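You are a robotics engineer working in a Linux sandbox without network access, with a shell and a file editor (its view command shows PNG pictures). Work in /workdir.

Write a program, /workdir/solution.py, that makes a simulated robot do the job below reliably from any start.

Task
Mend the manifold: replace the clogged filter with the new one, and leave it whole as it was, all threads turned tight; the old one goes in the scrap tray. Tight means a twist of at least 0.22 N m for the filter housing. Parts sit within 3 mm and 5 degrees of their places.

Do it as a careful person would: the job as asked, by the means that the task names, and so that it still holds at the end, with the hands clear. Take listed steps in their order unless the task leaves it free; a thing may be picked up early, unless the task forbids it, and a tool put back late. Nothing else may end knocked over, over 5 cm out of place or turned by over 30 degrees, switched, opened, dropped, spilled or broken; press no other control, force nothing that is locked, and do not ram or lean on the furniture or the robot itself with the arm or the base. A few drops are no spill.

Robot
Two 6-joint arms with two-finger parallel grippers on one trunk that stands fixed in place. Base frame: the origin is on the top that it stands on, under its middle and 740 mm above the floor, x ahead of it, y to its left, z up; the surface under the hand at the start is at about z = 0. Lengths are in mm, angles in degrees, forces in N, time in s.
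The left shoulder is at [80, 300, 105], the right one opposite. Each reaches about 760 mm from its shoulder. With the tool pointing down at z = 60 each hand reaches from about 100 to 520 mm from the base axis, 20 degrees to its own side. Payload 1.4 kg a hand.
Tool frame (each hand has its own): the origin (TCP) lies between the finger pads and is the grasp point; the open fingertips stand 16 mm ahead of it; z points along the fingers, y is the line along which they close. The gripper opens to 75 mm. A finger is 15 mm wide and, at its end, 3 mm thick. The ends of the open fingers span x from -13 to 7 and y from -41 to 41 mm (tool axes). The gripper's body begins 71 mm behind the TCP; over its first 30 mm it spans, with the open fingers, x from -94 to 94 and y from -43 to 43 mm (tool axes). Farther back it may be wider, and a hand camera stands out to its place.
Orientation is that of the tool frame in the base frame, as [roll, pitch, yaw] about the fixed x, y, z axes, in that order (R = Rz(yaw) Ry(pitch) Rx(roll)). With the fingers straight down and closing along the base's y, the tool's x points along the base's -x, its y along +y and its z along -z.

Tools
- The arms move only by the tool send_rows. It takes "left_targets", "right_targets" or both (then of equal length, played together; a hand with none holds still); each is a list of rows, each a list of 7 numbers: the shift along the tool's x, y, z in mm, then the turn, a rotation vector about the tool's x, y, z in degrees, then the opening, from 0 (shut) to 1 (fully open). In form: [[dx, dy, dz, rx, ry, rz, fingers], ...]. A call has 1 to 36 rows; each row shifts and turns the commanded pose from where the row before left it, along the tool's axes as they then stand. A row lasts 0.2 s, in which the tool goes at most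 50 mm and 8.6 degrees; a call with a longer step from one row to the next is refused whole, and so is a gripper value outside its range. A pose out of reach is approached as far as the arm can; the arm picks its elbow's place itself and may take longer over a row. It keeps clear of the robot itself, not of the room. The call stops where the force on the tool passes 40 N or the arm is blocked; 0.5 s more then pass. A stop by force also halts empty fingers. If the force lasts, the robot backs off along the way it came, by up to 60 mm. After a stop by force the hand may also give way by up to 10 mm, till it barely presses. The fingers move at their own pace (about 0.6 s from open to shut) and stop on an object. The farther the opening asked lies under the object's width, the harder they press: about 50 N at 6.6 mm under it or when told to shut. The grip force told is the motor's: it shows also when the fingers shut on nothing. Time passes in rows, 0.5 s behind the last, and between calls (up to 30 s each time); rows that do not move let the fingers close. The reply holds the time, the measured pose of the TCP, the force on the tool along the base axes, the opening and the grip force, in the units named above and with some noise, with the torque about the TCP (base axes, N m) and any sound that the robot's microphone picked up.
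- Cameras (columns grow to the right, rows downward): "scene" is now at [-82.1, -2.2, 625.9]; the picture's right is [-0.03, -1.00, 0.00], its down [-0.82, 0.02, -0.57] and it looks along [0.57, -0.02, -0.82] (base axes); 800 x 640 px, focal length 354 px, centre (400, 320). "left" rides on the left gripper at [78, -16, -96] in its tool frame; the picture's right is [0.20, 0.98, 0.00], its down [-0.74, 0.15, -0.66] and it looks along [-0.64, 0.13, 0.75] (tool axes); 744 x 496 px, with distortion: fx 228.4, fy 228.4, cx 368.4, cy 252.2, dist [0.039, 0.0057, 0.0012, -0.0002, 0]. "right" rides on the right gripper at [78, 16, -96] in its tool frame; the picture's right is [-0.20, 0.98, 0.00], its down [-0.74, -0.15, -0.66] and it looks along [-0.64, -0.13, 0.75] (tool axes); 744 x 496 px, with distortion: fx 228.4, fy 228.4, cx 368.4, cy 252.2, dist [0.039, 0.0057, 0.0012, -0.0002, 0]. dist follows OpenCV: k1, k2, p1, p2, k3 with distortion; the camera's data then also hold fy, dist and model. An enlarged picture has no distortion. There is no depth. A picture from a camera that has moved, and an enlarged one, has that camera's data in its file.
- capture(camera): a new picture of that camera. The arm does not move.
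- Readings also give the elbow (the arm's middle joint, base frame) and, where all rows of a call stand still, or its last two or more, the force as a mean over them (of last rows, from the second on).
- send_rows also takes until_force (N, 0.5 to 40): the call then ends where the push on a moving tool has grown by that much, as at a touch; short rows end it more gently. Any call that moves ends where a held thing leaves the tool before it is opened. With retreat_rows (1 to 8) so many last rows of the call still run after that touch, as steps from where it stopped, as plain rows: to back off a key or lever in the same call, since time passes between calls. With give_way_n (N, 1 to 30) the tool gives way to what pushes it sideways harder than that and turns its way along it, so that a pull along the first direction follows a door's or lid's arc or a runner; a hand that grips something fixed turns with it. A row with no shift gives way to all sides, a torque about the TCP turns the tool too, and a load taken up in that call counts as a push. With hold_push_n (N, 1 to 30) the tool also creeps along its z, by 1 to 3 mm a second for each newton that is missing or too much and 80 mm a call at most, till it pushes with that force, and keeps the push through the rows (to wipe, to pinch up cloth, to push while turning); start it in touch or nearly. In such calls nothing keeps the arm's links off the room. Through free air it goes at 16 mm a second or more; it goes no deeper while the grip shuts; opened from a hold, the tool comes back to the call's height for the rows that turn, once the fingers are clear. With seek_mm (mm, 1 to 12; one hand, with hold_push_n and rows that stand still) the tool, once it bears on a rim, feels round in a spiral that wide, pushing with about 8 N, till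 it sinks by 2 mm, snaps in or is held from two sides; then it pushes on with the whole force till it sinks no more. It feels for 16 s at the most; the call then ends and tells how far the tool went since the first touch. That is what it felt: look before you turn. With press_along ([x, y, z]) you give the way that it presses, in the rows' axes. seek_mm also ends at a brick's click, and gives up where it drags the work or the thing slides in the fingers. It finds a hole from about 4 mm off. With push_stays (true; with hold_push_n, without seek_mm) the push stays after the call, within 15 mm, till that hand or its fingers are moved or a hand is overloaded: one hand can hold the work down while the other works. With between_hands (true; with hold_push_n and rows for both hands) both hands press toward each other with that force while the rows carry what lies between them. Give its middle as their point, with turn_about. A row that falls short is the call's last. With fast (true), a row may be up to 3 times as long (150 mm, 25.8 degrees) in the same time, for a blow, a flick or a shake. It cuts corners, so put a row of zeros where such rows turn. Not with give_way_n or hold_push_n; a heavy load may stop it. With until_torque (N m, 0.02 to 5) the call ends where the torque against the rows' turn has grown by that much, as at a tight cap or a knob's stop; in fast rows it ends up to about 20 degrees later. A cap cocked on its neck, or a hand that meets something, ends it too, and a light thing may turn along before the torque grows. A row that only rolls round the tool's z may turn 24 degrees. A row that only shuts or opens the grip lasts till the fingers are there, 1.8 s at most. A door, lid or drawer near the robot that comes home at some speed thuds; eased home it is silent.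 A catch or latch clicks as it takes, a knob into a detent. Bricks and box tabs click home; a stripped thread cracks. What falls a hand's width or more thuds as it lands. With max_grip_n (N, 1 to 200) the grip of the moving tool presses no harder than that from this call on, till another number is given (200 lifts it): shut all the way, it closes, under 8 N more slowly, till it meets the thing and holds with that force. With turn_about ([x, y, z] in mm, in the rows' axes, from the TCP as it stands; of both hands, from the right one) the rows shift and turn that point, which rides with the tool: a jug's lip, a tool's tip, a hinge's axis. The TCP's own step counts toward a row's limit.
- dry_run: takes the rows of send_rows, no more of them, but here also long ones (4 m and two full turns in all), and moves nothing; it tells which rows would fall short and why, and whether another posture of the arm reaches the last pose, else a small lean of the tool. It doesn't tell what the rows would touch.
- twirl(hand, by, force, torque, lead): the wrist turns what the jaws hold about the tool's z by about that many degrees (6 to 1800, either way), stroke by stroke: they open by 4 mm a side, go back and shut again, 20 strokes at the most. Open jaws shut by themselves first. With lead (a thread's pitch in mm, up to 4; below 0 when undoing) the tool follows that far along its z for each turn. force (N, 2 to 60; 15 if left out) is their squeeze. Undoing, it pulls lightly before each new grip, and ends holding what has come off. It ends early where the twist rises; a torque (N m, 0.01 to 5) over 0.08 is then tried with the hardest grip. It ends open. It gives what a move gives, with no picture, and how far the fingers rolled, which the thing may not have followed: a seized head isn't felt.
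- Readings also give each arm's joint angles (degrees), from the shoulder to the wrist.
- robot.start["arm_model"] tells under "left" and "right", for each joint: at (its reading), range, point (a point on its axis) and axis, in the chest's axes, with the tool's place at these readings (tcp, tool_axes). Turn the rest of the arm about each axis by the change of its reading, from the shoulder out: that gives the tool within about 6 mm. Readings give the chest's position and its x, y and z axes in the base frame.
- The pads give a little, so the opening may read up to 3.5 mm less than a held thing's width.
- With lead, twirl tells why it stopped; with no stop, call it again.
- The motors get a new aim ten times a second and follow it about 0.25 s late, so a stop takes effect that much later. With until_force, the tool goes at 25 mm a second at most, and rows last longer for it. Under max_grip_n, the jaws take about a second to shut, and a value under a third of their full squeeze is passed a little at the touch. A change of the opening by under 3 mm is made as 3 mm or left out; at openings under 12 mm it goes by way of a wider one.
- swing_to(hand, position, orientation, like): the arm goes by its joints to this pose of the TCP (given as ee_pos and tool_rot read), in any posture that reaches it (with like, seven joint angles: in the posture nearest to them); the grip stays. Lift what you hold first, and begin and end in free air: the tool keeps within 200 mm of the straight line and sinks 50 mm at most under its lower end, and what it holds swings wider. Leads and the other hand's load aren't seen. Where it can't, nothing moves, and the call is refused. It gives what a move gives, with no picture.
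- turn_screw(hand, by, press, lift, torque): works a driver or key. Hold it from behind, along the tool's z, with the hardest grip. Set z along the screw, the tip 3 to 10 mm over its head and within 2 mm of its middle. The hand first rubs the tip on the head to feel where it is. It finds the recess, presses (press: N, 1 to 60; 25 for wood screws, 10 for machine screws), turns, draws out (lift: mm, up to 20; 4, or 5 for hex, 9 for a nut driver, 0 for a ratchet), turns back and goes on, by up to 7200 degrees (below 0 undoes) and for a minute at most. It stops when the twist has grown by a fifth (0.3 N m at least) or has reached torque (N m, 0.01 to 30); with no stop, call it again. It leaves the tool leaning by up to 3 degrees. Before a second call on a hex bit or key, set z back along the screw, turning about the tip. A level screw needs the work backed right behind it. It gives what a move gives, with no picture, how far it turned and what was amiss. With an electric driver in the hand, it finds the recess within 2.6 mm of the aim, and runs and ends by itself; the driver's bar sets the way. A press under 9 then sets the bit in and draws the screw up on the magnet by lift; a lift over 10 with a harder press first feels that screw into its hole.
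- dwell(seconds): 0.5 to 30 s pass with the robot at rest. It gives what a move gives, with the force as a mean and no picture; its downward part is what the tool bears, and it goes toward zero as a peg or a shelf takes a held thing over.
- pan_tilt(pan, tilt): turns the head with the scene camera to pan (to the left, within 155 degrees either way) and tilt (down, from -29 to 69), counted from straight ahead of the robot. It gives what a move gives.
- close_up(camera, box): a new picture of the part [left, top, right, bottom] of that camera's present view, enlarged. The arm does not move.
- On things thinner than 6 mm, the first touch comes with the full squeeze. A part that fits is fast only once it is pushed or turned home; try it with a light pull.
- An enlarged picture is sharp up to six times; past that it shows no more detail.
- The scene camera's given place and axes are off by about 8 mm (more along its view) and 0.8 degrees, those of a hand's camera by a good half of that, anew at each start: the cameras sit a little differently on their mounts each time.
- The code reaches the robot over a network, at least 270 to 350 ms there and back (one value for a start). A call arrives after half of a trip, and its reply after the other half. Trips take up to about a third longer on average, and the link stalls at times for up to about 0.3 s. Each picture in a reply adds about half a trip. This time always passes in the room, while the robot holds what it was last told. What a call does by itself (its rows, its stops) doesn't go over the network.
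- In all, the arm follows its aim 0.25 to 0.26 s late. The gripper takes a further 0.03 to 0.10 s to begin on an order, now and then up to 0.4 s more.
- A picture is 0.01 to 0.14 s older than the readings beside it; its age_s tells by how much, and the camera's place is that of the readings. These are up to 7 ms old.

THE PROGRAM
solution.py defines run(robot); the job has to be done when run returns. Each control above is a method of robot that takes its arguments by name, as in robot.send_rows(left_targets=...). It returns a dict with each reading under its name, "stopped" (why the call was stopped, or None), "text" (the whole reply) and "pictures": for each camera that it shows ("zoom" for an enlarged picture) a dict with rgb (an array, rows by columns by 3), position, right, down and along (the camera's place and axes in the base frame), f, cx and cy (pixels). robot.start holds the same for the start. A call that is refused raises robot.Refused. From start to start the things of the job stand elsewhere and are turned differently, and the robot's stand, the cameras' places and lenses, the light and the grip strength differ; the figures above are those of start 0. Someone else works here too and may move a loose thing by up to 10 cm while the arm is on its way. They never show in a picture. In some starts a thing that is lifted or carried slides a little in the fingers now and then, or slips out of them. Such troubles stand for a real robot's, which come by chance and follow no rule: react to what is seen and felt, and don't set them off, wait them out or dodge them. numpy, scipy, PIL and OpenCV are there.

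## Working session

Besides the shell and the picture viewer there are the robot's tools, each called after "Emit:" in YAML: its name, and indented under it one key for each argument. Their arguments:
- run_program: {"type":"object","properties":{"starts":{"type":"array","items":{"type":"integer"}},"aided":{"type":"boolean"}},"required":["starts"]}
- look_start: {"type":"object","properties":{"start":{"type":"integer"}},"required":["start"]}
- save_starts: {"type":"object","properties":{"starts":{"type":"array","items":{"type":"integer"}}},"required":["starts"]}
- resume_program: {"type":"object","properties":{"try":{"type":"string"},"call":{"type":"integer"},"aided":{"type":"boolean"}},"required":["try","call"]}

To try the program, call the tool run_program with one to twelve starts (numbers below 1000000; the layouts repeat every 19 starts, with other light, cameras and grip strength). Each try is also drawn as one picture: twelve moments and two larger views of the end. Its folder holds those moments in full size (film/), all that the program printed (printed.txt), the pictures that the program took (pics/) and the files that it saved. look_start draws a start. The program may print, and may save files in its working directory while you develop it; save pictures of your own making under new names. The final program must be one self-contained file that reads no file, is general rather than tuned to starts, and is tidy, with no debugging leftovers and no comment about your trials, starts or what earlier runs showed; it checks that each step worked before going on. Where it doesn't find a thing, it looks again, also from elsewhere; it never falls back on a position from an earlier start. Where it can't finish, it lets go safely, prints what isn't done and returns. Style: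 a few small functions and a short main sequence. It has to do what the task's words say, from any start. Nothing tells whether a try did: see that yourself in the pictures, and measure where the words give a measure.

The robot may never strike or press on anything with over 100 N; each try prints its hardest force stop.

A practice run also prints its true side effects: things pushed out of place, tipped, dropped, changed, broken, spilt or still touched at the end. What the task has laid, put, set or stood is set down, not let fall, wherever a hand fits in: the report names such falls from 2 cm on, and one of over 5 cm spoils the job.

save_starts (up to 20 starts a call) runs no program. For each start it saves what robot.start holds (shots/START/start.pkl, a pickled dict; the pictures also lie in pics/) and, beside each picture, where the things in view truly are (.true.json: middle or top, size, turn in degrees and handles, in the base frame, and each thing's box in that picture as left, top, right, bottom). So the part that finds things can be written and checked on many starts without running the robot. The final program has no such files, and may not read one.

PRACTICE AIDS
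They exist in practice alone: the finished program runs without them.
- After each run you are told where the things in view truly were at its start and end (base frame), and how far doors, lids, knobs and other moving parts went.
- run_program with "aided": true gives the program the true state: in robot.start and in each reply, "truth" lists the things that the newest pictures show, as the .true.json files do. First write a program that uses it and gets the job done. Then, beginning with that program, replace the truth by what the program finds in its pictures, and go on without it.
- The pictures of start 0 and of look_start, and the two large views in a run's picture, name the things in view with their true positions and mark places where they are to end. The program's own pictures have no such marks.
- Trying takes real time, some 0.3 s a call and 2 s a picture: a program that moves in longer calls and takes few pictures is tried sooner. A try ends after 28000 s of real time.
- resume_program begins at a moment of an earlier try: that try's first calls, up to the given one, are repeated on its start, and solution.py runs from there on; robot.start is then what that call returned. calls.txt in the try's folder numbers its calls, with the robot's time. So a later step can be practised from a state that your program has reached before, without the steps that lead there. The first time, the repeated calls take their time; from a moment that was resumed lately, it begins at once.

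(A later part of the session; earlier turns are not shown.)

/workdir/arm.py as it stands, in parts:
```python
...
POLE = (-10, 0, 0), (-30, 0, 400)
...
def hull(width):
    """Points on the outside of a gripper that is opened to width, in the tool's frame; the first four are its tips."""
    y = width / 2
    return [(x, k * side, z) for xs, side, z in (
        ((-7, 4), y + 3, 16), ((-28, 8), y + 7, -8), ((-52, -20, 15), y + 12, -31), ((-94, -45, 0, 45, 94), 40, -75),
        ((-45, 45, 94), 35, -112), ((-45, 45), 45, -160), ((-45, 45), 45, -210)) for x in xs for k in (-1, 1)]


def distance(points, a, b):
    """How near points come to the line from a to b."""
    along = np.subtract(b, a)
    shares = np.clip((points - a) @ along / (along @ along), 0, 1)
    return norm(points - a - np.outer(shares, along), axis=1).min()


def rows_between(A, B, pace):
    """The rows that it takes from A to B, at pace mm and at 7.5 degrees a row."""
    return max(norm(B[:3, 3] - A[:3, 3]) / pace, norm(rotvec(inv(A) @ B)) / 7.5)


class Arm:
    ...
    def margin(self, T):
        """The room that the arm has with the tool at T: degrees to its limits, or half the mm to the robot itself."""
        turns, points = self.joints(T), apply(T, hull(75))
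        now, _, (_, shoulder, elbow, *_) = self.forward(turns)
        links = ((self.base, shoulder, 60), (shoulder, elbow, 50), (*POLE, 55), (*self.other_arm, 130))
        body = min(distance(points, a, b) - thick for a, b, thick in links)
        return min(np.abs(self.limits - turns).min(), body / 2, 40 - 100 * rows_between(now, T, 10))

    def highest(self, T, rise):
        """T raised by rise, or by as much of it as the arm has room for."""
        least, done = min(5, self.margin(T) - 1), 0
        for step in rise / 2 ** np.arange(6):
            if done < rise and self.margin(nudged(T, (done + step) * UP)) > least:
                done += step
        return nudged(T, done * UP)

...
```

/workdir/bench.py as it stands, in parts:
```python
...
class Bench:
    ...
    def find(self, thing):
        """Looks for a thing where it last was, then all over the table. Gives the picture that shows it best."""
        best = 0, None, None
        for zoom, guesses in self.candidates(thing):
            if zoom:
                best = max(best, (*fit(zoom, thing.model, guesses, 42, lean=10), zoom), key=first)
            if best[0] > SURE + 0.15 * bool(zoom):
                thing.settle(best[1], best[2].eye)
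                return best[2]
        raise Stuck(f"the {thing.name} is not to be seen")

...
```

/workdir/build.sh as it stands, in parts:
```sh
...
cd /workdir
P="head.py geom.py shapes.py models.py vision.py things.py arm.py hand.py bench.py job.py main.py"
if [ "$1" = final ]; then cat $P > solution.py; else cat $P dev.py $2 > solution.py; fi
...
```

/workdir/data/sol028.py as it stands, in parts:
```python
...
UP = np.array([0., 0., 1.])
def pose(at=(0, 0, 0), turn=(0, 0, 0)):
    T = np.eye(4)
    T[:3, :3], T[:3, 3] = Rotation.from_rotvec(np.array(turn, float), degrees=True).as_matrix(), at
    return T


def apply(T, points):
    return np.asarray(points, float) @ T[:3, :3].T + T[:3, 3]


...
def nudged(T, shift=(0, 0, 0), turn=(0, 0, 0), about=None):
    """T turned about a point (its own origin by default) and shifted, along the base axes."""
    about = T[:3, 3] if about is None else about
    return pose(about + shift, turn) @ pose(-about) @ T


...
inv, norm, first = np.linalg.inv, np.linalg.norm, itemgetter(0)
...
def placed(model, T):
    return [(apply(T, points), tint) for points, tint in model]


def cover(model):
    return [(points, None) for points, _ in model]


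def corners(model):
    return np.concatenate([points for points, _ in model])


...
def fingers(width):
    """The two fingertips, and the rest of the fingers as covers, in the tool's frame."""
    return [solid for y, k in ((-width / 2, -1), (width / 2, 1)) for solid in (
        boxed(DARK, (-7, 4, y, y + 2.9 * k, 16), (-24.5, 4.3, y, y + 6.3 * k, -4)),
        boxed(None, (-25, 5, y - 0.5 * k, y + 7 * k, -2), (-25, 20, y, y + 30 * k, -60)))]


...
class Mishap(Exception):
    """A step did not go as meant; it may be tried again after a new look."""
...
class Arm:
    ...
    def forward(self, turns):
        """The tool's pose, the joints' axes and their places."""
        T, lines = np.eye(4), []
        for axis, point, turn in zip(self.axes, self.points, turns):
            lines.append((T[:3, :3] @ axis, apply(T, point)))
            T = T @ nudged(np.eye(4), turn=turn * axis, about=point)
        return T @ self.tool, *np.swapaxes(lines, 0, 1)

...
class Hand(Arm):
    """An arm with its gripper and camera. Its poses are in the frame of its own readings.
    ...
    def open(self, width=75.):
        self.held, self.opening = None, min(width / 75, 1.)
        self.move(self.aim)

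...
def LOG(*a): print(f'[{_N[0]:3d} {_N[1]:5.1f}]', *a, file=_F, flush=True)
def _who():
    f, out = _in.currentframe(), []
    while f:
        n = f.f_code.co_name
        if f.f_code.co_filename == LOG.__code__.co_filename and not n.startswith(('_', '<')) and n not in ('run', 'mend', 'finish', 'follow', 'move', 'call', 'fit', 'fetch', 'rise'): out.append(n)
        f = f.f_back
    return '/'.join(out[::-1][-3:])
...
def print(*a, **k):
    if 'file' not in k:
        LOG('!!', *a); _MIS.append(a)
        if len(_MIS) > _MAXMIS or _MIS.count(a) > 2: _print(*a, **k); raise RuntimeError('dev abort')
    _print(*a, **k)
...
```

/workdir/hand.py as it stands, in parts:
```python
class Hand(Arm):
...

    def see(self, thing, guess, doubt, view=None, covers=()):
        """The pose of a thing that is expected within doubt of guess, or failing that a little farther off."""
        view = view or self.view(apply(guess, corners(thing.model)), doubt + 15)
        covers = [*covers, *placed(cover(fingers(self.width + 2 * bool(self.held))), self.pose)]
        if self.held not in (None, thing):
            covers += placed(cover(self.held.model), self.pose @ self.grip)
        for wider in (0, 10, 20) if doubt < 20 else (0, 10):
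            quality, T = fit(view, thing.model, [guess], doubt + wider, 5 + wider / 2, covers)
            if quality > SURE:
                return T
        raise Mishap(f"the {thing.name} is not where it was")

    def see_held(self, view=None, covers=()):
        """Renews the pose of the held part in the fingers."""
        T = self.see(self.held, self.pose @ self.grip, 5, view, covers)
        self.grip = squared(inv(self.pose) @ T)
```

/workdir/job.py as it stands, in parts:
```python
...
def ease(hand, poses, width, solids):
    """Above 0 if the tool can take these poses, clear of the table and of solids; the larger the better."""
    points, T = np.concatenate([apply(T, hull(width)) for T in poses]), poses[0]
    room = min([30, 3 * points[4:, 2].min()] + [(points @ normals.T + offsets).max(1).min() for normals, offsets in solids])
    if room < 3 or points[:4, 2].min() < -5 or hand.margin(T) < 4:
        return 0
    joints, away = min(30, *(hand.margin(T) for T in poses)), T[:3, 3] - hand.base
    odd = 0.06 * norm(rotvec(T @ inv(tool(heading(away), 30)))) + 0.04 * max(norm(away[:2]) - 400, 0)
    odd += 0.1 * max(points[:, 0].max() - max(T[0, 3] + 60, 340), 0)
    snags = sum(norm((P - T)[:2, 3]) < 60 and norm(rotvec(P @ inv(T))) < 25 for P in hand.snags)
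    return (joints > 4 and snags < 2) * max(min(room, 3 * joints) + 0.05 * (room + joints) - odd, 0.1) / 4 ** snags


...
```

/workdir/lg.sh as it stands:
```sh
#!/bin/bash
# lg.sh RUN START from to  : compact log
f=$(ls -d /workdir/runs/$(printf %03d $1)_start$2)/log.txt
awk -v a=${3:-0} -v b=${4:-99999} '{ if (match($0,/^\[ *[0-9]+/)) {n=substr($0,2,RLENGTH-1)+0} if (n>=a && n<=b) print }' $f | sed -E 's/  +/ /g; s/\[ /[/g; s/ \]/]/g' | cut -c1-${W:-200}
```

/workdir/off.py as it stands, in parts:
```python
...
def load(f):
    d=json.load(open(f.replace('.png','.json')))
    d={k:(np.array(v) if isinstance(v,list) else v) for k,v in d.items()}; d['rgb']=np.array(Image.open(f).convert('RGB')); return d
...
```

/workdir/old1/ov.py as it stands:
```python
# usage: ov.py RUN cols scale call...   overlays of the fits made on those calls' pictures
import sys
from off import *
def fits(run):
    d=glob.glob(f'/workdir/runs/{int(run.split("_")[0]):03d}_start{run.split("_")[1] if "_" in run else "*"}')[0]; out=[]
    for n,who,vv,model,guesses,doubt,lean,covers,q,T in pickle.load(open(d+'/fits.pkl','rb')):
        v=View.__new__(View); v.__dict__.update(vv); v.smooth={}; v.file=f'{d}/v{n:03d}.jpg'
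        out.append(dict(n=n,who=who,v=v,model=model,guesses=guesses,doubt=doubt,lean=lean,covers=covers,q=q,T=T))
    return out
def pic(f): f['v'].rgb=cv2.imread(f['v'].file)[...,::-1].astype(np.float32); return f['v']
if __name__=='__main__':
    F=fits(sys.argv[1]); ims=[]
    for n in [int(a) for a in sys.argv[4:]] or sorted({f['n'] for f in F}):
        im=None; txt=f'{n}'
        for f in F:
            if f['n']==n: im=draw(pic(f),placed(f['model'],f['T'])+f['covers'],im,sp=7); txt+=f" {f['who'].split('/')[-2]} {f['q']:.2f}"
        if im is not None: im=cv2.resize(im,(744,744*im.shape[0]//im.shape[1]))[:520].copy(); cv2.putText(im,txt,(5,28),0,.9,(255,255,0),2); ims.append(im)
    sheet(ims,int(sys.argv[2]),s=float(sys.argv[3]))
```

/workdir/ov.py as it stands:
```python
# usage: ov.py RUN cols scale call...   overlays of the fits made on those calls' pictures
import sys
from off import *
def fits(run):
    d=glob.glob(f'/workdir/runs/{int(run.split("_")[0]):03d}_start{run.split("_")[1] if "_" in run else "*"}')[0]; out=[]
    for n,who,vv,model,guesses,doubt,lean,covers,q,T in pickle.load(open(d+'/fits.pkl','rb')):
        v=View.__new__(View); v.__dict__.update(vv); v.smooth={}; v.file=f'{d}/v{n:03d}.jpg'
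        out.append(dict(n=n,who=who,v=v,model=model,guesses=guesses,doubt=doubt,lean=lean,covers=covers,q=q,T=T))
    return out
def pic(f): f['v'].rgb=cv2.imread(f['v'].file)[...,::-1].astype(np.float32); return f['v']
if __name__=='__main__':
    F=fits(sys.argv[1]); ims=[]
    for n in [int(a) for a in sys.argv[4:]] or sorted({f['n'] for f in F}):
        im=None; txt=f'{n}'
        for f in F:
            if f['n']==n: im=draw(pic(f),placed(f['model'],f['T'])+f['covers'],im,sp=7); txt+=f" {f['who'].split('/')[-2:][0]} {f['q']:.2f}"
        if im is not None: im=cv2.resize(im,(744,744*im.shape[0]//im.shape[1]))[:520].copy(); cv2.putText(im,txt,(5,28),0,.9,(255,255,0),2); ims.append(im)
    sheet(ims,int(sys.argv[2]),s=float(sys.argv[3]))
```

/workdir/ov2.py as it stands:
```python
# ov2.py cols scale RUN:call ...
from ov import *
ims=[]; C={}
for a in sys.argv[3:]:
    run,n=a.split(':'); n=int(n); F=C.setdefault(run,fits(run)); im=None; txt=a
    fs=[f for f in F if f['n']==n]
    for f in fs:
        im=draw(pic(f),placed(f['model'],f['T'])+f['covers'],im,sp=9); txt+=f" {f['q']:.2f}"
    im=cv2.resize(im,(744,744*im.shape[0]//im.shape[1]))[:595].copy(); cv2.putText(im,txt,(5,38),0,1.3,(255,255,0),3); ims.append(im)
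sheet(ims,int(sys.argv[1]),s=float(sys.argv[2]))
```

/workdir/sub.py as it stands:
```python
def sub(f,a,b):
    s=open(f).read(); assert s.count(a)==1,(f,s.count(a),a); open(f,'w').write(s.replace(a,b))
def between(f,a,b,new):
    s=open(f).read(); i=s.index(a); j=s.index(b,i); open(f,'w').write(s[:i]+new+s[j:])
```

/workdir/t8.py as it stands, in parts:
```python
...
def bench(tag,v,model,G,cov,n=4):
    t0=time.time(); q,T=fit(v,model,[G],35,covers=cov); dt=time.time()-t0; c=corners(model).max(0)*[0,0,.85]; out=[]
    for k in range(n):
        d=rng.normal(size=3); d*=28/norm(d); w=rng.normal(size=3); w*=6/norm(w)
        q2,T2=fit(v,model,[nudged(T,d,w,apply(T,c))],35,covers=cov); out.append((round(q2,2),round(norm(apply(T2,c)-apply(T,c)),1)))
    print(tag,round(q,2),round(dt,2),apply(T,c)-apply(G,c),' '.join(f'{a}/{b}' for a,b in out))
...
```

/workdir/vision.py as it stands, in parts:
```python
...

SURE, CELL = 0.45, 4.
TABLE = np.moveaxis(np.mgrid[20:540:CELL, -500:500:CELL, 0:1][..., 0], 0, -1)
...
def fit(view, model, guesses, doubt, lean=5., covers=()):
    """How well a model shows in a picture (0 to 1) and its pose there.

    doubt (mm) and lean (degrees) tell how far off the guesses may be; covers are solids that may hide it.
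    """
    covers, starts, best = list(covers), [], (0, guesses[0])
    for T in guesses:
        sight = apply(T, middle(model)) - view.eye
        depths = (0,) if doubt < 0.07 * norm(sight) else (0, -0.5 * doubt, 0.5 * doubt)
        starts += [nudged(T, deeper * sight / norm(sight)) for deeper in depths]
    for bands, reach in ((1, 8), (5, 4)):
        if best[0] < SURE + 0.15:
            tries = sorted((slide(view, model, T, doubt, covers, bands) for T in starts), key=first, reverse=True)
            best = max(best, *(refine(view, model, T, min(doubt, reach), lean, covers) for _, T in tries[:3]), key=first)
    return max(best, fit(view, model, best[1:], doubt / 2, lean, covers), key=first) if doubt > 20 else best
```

View /workdir/runs/028_start34/film.png

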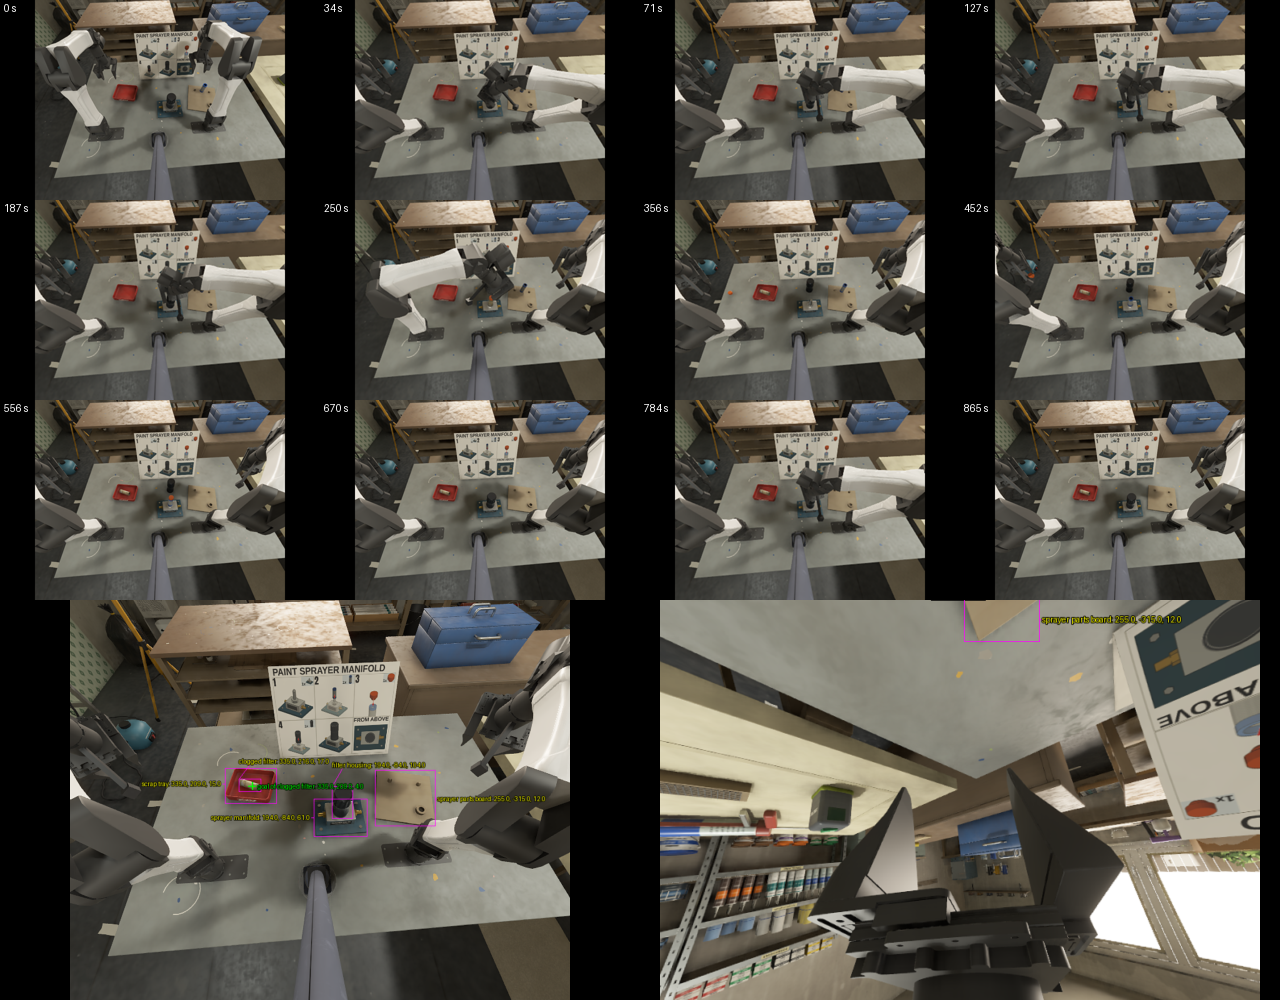

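```bash
cd /workdir && W=260 ./lg.sh 28 16 200 262 | grep -E "plan|travel|survey \[| T " | cut -c1-250
```

```text
[206 354.7] plan new filter 0.2s None
[206 354.7] plan new filter 0.3s None
[206 354.7] plan new filter 1.4s ('right', '[368.6 -231.1 19.4] z[28.4 4. -49.6] x[-49.1 -6.9 -28.6] m8', '[331.6 154.5 19.4] z[-14.3 24.8 -49.6] x[24.8 -43. -28.7] m24')
[207 367.4] close_in/go_over/travel r [383.9 -208.4 160.] e [-2.1 -1.4 3.7] [0.1 -0.2 0.2] F [0.8 -0.6 1.1] M [-4 7 5] w 51.1 0.1 
[208 368.9] close_in/go_over/travel r [386.4 -206.9 90.1] e [0.4 0.1 6.2] [0.2 -0.5 0.2] F [1.2 0.2 1.8] M [-1 2 3] w 51.1 0.0 
[222 385.2] T newfil[370,-222,48]y-82t90
[223 387.8] set_down/go_over/travel r [394.6 -215.6 168.5] e [0.6 -1.7 -7.3] [-0.4 0.7 0.2] F [-1.3 0. -1.1] M [4 -4 3] w 25.5 17.6 
[224 393.6] set_down/go_over/travel r [335.1 154.6 26.4] e [-13.6 -23.9 -0.8] [-4.9 2. -3.6] F [-0.9 -0.9 3.6] M [-7 -7 -5] w 25.5 17.4 ["right hand out of reach, approached as far as the arm can: row 24 (row 24: the arm can't take that pose from thi
[225 394.7] go_over/travel/held_up r [334.8 154.8 26.7] e [-0.3 0.2 0.3] [0. -0.1 -0.] F [-0.9 -0.1 4.2] M [-7 -3 -4] w 25.5 17.1 
[225 394.7] == survey [] unsure new held [None, 'new']
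[226 402.8] clear_hands/go_over/travel r [272. -439.2 176.2] e [8.5 3.2 -21.1] [0.9 0.9 1.] F [0.9 0.6 -0.2] M [-6 0 -1] w 25.5 17.1 
[227 403.8] clear_hands/go_over/travel r [268.4 -438.5 200.6] e [7.7 2. -19.4] [0.6 0.3 0.7] F [0.2 0.8 -1.6] M [-4 -3 -2] w 25.5 17.2 
[229 404.9] T newfil[245,-425,207]y-126t92
[231 404.9] T newfil[245,-425,208]y-126t92
[232 404.9] plan new filter 0.0s None
[232 404.9] plan new filter 0.4s ('right', False, False)
[233 416.0] set_down/go_over/travel r [356.2 181.4 78.5] e [-1.4 0.5 6.] [0.5 -0.5 -0.] F [1.1 1.7 0.6] M [-3 1 -7] w 25.5 17.6 
[234 416.0] T newfil[353,153,65]y-3t92
[246 429.9] == survey [] unsure None held [None, None]
[247 437.2] clear_hands/go_over/travel r [261.4 -440.2 217.3] e [0.7 0.3 -2.7] [-0.4 0.3 0.4] F [-0.2 0.5 -2.5] M [-2 -2 4] w 51.4 0.0 
[248 437.2] T newfil[354,154,13]y-5t90
[252 437.2] plan new filter 0.3s None
[252 437.2] plan new filter 1.1s ('left', '[336.8 162.3 19.4] z[-2.4 -28.6 -49.6] x[4.1 49.5 -28.6] m21', '[335.8 444.1 60.2] z[35.7 -34.5 -28.6] x[20.6 -19.9 49.6] m24')
[253 447.7] close_in/go_over/travel l [356.6 175.8 86.3] e [2. 1.6 4.] [0.3 -0.4 0.7] F [1.8 -0.2 1.2] M [2 4 3] w 51.4 0.0 
[254 448.8] close_in/go_over/travel l [357.3 175.6 82.8] e [2.7 1.4 4.] [0.3 -0.5 0.7] F [1.1 -0.1 1.6] M [5 4 2] w 51.4 0.1 
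```

```bash
cd /workdir && python3 - <<'EOF'
from off import *
class R: pass
r=R(); r.start=pickle.load(open('shots/0/start.pkl','rb')); h=Hand(r,'right')
print(h.points, h.limits)
for e in (20,32,44,50,60):
    t=np.zeros(6); t[2]=h.limits[0,2]+e-20; _,_,P=h.forward(t); print(e,norm(P[3]-P[1]),norm(P[4]-P[1]))
EOF
for s in 0 8 16 20 21 22 25 28 29 30 31 34; do grep -E "fit .*see_held" runs/028_start$s/log.txt | sed -E 's/\[ +/[/g' | awk -v s=$s '{i=index($0,"moved ["); split(substr($0,i+7),a,/[] ]+/); d=sqrt(a[1]^2+a[2]^2+a[3]^2); if (d>3.5) print s, $1,$4,$5,$6, d}'; done | head -30
```

```text
[[  59.9 -300.1   64.1]
 [  79.9 -299.9  105. ]
 [ 193.9 -299.   343.1]
 [ 445.4 -297.   362.8]
 [ 484.  -296.7  288.3]
 [ 444.1 -296.5  253.5]] [[-148.46 -113.59  -53.69 -169.41  -87.14 -118.32]
 [ 172.54   92.41   68.31    6.59   88.86  117.68]]
20 515.4980655665267 549.5145738404261
32 509.7377123023031 535.6855672588894
44 498.3952312735525 516.0089482714403
50 490.6672351892228 504.043485632027
60 474.81245284807306 481.0634622298355
16 [362 sight/see_held/see stopper q=0.94 3.64555
28 [282 take/see_held/see stopper q=0.76 3.7108
29 [102 take/see_held/see housing q=0.78 3.84968
30 [104 take/see_held/see housing q=0.74 3.65787
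31 [101 set_down/see_held/see housing q=0.86 6.15305
34 [388 take/see_held/see housing q=0.46 5.83181
34 [392 sight/see_held/see housing q=0.49 18.028
34 [399 sight/see_held/see housing q=0.86 18.4759
```

```bash
cd /workdir && W=210 ./lg.sh 28 34 363 410 | grep -E "fit|plan|shut_on| T " | cut -c1-210; python3 ov2.py 3 0.55 28_34:379 28_34:388 28_34:392 28_34:399
```

```text
[367 556.0] T filhou[342,-106,52]y-87t0
[368 556.0] fit survey/find mani q=0.72 d=42 [192.4 -86.7 129.9] moved [0.2 0.6 -0.] axis [0.2 0.6 57.3]
[368 556.0] fit survey filter q=0.45 d=12 [194.8 -87.6 95.4] moved [2.6 -0.4 -5.5] axis [0.4 0.2 57.3]
[368 556.0] fit survey stopper q=0.99 d=12 [192.6 -86.6 137.1] moved [0.4 0.7 -0.2] axis [-1.1 0.4 57.3]
[368 556.0] fit survey housing q=0.17 d=12 [184.6 -97.3 102.4] moved [-7.6 -10. -7.4] axis [-0.8 1. 57.3]
[369 556.0] fit survey/find housing q=0.93 d=42 [335.8 -108.9 57.4] moved [-3.8 -5.2 0.8] axis [-1. 0.5 57.3]
[369 556.0] plan housing 1.4s ('right', '[334.3 -109.8 76.4] z[24.8 14.3 -49.6] x[-43. -24.8 -28.6] m21', '[191.2 -88.7 128.9] z[16. 23.8 -49.6] x[-27.7 -41.1 -28.6] m17')
[373 566.7] fit take/close_in/see housing q=0.90 d=35 [342.7 -108.6 48.6] moved [-2. 0.2 -6.7] axis [1.6 0.2 57.3]
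[375 569.0] fit take/close_in/see housing q=0.89 d=12 [343.2 -108.8 48.8] moved [0.5 -0.2 0.2] axis [1.6 0.1 57.3]
[378 572.2] fit take/close_in/see housing q=0.92 d=6 [345.1 -108.6 48.6] moved [1.9 0.2 -0.1] axis [1.4 0.1 57.3]
[385 580.7] put_on/take/shut_on r [344.2 -110.2 67.3] e [-0.3 2.4 -3.5] [0.2 0.5 0.4] F [0.7 1.7 -0.6] M [3 1 -1] w 48.6 51.0 
[388 583.7] T filhou[331,-116,56]y-90t0
[388 583.7] fit take/see_held/see housing q=0.46 d=5 [342.3 -114.9 85.4] moved [-0.6 -4.7 3.4] axis [5. 0. 57.1]
[392 589.5] T filhou[188,-87,199]y-67t3
[392 589.5] fit sight/see_held/see housing q=0.42 d=5 [198.6 -87.8 227.3] moved [-1. -0.3 -2.9] axis [-0.3 0.6 57.3]
[392 589.5] fit sight/see_held/see housing q=0.49 d=15 [200.7 -87.7 212.2] moved [1. -0.1 -18.] axis [1.9 1. 57.3]
[392 589.5] fit put_on/sight/see mani q=0.60 d=35 [201.2 -89.3 125.8] moved [0.2 -2. -1.9] axis [3.1 0.4 57.2]
[399 600.0] T newfil[195,-83,101]y36t1 filhou[194,-91,193]y-61t5 filsto[195,-84,138]y-118t1
[399 600.0] fit sight/see_held/see housing q=0.42 d=5 [207.9 -90.8 207.8] moved [1.1 -1.4 1.] axis [3.6 1.5 57.2]
[399 600.0] fit sight/see_held/see housing q=0.86 d=15 [199.8 -96.4 191.2] moved [-7. -7. -15.6] axis [-2.5 -0.6 57.2]
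[399 600.0] fit line_up/sight/see mani q=0.71 d=5 [200.7 -87.7 126.1] moved [-0.5 1.5 0.3] axis [3.2 1.1 57.2]
[406 608.2] T newfil[194,-83,101]y36t0 filhou[201,-81,210]y-61t1 filsto[194,-83,138]y-117t0
[406 608.2] fit sight/see_held/see housing q=0.84 d=5 [205.8 -86.6 209.2] moved [0.1 -0. -0.] axis [2.8 0.8 57.2]
[406 608.2] fit line_up/sight/see mani q=0.74 d=5 [196. -90.3 129.4] moved [-4.7 -2.6 3.3] axis [2. 0.8 57.3]Traceback (most recent call last):
  File "/workdir/ov2.py", line 9, in <module>
    im=cv2.resize(im,(744,744*im.shape[0]//im.shape[1]))[:595].copy(); cv2.putText(im,txt,(5,38),0,1.3,(255,255,0),3); ims.append(im)
                              ^^^^^^^^
AttributeError: 'NoneType' object has no attribute 'shape'
```

```bash
cd /workdir && python3 ov2.py 2 0.7 28_34:388 28_34:392 28_34:399 28_34:406;  W=210 ./lg.sh 28 34 383 400 | grep -v -E "fit| T " | cut -c1-170
```

```text
[383 577.9] take/close_in/reach r [344.1 -110.1 66.] e [-0.3 3. -3.1] [0.1 0.5 0.4] F [1. 0.4 -0.3] M [2 1 1] w 74.5 0.0 
[384 579.0] take/close_in/reach r [344.1 -110.1 67.2] e [-0.4 2.5 -3.6] [0.1 0.5 0.4] F [0.1 0.7 -1.2] M [-1 2 -1] w 74.5 0.1 
[385 580.7] put_on/take/shut_on r [344.2 -110.2 67.3] e [-0.3 2.4 -3.5] [0.2 0.5 0.4] F [0.7 1.7 -0.6] M [3 1 -1] w 48.6 51.0 
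[386 582.7] put_on/take/reach r [340.6 -112.9 97.1] e [-3.8 -1. -9.] [-0.6 1.4 0.] F [-0.5 -1.3 0.4] M [3 -7 -5] w 47.5 50.3 
[387 583.7] put_on/take/reach r [342. -111.6 100.6] e [-6. -3. -11.1] [-1.2 1.8 -0.2] F [-0.5 -1. -3.2] M [0 -3 0] w 47.5 50.9 
[389 586.5] put_on/go_over/travel r [343.6 -112.4 244.3] e [-4.4 -3.8 -6.7] [-0.9 1.3 -0.2] F [-1. -1.4 -4.8] M [3 -5 0] w 47.2 50.9 
[390 588.5] put_on/go_over/travel r [198.6 -84.2 247.9] e [-0.2 0.8 -3.1] [-0.8 1.1 0.4] F [1.4 1.1 0.1] M [4 1 1] w 47.2 51.0 
[391 589.5] put_on/go_over/travel r [197.1 -84.6 245.2] e [-1.7 0.4 -4.3] [-1.1 1.3 0.3] F [1.1 -1.3 -3.3] M [6 -1 2] w 47.2 51.6 
[393 594.4] insert/line_up/reach r [200.8 -86.5 242.2] e [-3.6 -0.3 -2.9] [-1.5 0.9 0.3] F [-0.4 0.3 -1.1] M [3 0 2] w 47.2 51.4 
[394 595.4] insert/line_up/reach r [203.5 -86.9 239.2] e [-3.5 -0.8 -4.3] [-1.7 0.8 -0.3] F [0.3 0.6 -0.3] M [1 2 -1] w 47.2 51.2 
[395 596.4] insert/line_up/reach r [203.4 -86.7 239.1] e [-3.5 -1.2 -5.7] [-1.7 1.2 -0.3] F [0.3 1.1 -0.1] M [-1 -1 -5] w 47.2 50.7 
[396 597.4] insert/line_up/reach r [203.9 -86.8 239.8] e [-3. -1.6 -6.4] [-1.5 1.3 -0.2] F [0.7 1.2 -0.6] M [-2 2 2] w 47.2 50.5 
[397 598.5] insert/line_up/reach r [203.9 -86.9 239.9] e [-2.5 -2.2 -7.1] [-1.4 1.4 -0.1] F [0.8 -0.3 -1.8] M [2 3 -2] w 47.2 51.2 
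[398 600.0] insert/line_up/reach r [204. -86.7 240.] e [-1.8 -2.6 -7.7] [-1.3 1.3 0.] F [0.2 -0.2 -1.8] M [7 -2 0] w 45.1 50.5 
[400 603.1] insert/line_up/reach r [212.7 -74.1 257.1] e [-3.2 -1.7 -6.3] [-1.1 0.5 -0.1] F [-1.3 -1.2 -5.8] M [9 -6 2] w 45.1 50.3 
```

View /workdir/tmp/a.jpg

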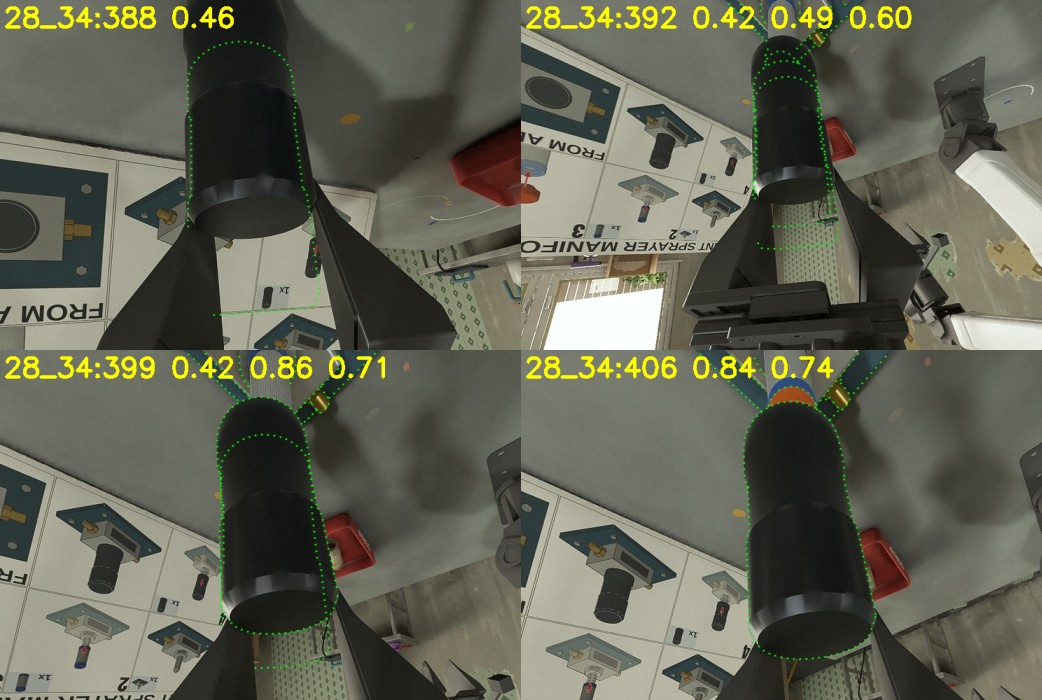

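```bash
cd /workdir && python3 - <<'EOF'
from sub import *
sub('vision.py','SURE, CELL = 0.45, 4.','SURE, GOOD, CELL = 0.45, 0.6, 4.')
sub('vision.py','if best[0] < SURE + 0.15:','if best[0] < GOOD:')
sub('bench.py','if best[0] > SURE + 0.15 * bool(zoom):','if best[0] > (GOOD if zoom else SURE):')
between('hand.py','    def see(self','    def see_held','''    def see(self, thing, guess, doubt, view=None, covers=()):
        """The pose of a thing that is expected within doubt of guess; a held one may also have slid down."""
        guesses = [nudged(guess, -slid * UP) for slid in range(0, 45 if thing is self.held else 1, 11)]
        view = view or self.view(np.concatenate([apply(T, corners(thing.model)) for T in guesses]), doubt + 15)
        covers = [*covers, *placed(cover(fingers(self.width + 2 * bool(self.held))), self.pose)]
        if self.held not in (None, thing):
            covers += placed(cover(self.held.model), self.pose @ self.grip)
        best = 0, guess
        for wider in (0, 10, 20) if doubt < 20 else (0, 10):
            if best[0] < GOOD:
                best = max(best, fit(view, thing.model, guesses, doubt + wider, 5 + wider / 2, covers), key=first)
        if best[0] < SURE:
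            raise Mishap(f"the {thing.name} is not where it was")
        return best[1]

''')
between('arm.py','        """The room that the arm has','    def highest','''        """The room that the arm has with the tool at T: degrees to its limits, or like shares of the mm
        to the robot itself and to its full stretch."""
        turns, points = self.joints(T), apply(T, hull(75))
        now, _, (_, shoulder, elbow, wrist, *_) = self.forward(turns)
        links = ((self.base, shoulder, 60), (shoulder, elbow, 50), (*POLE, 55), (*self.other_arm, 130))
        body = min(distance(points, a, b) - thick for a, b, thick in links)
        stretch = norm(elbow - shoulder) + norm(wrist - elbow) - norm(wrist - shoulder)
        return min(np.abs(self.limits - turns).min(), body / 2, stretch / 3, 40 - 100 * rows_between(now, T, 10))

''')
sub('job.py','''    if room < 3 or points[:4, 2].min() < -5 or hand.margin(T) < 4:
        return 0
    joints, away = min(30, *(hand.margin(T) for T in poses)), T[:3, 3] - hand.base
''','''    margins = (hand.margin(nudged(P, hand.offset)) for P in poses)
    if room < 3 or points[:4, 2].min() < -5 or (joints := next(margins)) < 4:
        return 0
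    joints, away = min(30, joints, *margins), T[:3, 3] - hand.base
''')
EOF
cat > inj.py <<'EOF'

# ---- dev: let parts fall on purpose
import zlib as _z
_MAXMIS = 8; _INJ = {}; _CARRY = {}; _ROWS = [None]
_take = take
def take(bench, hand, part, G):
    if not _INJ:
        rng = np.random.default_rng(_z.crc32(bench.robot.start['pictures']['left']['rgb'].tobytes()) + _SEED)
        for n in rng.choice(list(_ODDS), _COUNT, replace=False, p=np.array(list(_ODDS.values())) / sum(_ODDS.values())):
            _INJ[str(n)] = (int(rng.integers(2)) if n in ('housing', 'stopper') else 0, int(rng.integers(5, 32)))
        LOG('   inject', _INJ)
    k = _CARRY[part.name] = _CARRY.get(part.name, -1) + 1
    _ROWS[0] = _INJ[part.name][1] if _INJ.get(part.name, (-1,))[0] == k else None
    return _take(bench, hand, part, G)
_follow = Hand.follow
def _fol(s, poses, **o):
    w = _who()
    if s.held and _ROWS[0] is not None and ('travel' in w or 'take/reach' in w):
        if len(poses) >= _ROWS[0]:
            n, _ROWS[0] = _ROWS[0], None
            _follow(s, poses[:n]); LOG('   DROP', s.held.name, 'from', s.pose[:3, 3])
            s.robot.send_rows(**{s.side + '_targets': [[0, 0, 0, 0, 0, 0, (s.width + 9) / 75]] * 3})
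            _follow(s, [s.aim] * 4)
            return _follow(s, poses[n:] or [s.aim], **o)
        _ROWS[0] -= len(poses)
    return _follow(s, poses, **o)
Hand.follow = _fol
_SEED = 0; _COUNT = 1; _ODDS = {'housing': 3, 'stopper': 3, 'old filter': 1, 'new filter': 1.5}
EOF
(python3 t18.py 0 1 2 3 4 5 6 7 8 9 > tmp/o1.txt 2>&1 & python3 t18.py 10 11 12 13 14 15 16 17 18 > tmp/o2.txt 2>&1; wait); bash sum18.sh | sed -E 's/\| H [0-9-]+ low -[0-9]+ ?//g' | cut -c1-300; ./build.sh dev inj.py
```

```text
layout 0 [260 -93] | housing [172 32] az1 m23 | stopper [316 44] az75 m30 | take new r [ 283 -228 68] az-58 m11 
layout 1 [285 37] | housing [168 -52] az1 m27 | stopper [340 180] az24 m8 | take new r [ 286 -190 68] az44 m10
layout 2 [337 93] | housing [216 -4] az-1 m22 | stopper [340 -44] az-2 m23 | take new r [ 287 -262 68] az-60 m11
layout 3 [326 -27] | housing [184 8] az4 m20 | stopper [336 116] az34 m16 | take new r [ 332 -240 68] az18 m10
layout 4 [270 34] | housing [340 440] az-3 m16 | stopper [ 336 -116] az-2 m12 | take new r [ 233 -288 68] az-74 m6 
layout 5 [154 -64] | housing [340 -80] az2 m25 | stopper [ 340 -168] az-34 m11 | take new r [ 291 -302 68] az60 m11
layout 6 [315 9] | housing [184 56] az1 m30 | stopper [176 -56] az97 m7 | take new r [ 295 -260 68] az60 m12
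layout 7 [187 30] | housing [324 16] az-1 m32 | stopper [ 340 -440] az27 m10 | take new r [ 266 -151 68] az44 m11
layout 8 [188 -11] | housing [ 332 -108] az-3 m20 | stopper [336 0] az-9 m30 | take new r [ 443 -248 20] az-12 t15 m35 | new [226 127 14] lean 90 [271 99 20] az-94 t15 m13 | take new r [277 95 19] az87 m19 | new [256 108] az-61 t60 m13 | take new l [255 112 59] az-36 m10
layout 9 [256 39] | housing [ 340 -440] az3 m16 | stopper [340 144] az13 m10 | take new r [ 388 -230 68] az-2 m20
layout 10 [315 23] | housing [172 -60] az1 m30 | stopper [180 56] az-56 m6 | take new r [ 337 -255 68] az-19 m11 
layout 11 [243 -4] | housing [340 440] az-3 m16 | stopper [ 340 -140] az10 m10 | take new r [ 309 -311 68] az-48 m11
layout 12 [244 -9] | housing [324 120] az2 m17 | stopper [ 340 -128] az0 m11 | take new r [ 431 -218 59] az-3 m29
layout 13 [327 -41] | housing [244 84] az-0 m40 | stopper [180 8] az3 m11 | take new r [ 358 -259 68] az2 m13
layout 14 [249 37] | housing [ 340 -440] az3 m16 | stopper [340 -60] az-1 m20 | take new r [ 320 -244 68] az-32 m10
layout 15 [194 -83] | housing [300 52] az-2 m22 | stopper [340 440] az-27 m10 | take new r [ 309 -325 68] az-44 m10
layout 16 [273 22] | housing [340 440] az-3 m16 | stopper [ 336 -116] az-2 m12 | take new r [ 389 -218 19] az-6 m13 | new [ 329 -473 14] lean 90 [ 345 -424 19] az96 m12 | take new r [ 348 -416 19] az-86 m23 | new [ 340 -440] az72 t60 m24 | take new r [ 336 -438 59] az-3 m13
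layout 17 [277 -17] | housing [ 340 -440] az3 m16 | stopper [168 52] az-1 m20 | take new r [ 342 -198 68] az0 m13
layout 18 [211 31] | housing [332 -92] az19 m23 | stopper [ 340 -440] az27 m10 | take new r [ 247 -215 68] az-74 m11 
1237 solution.py
```

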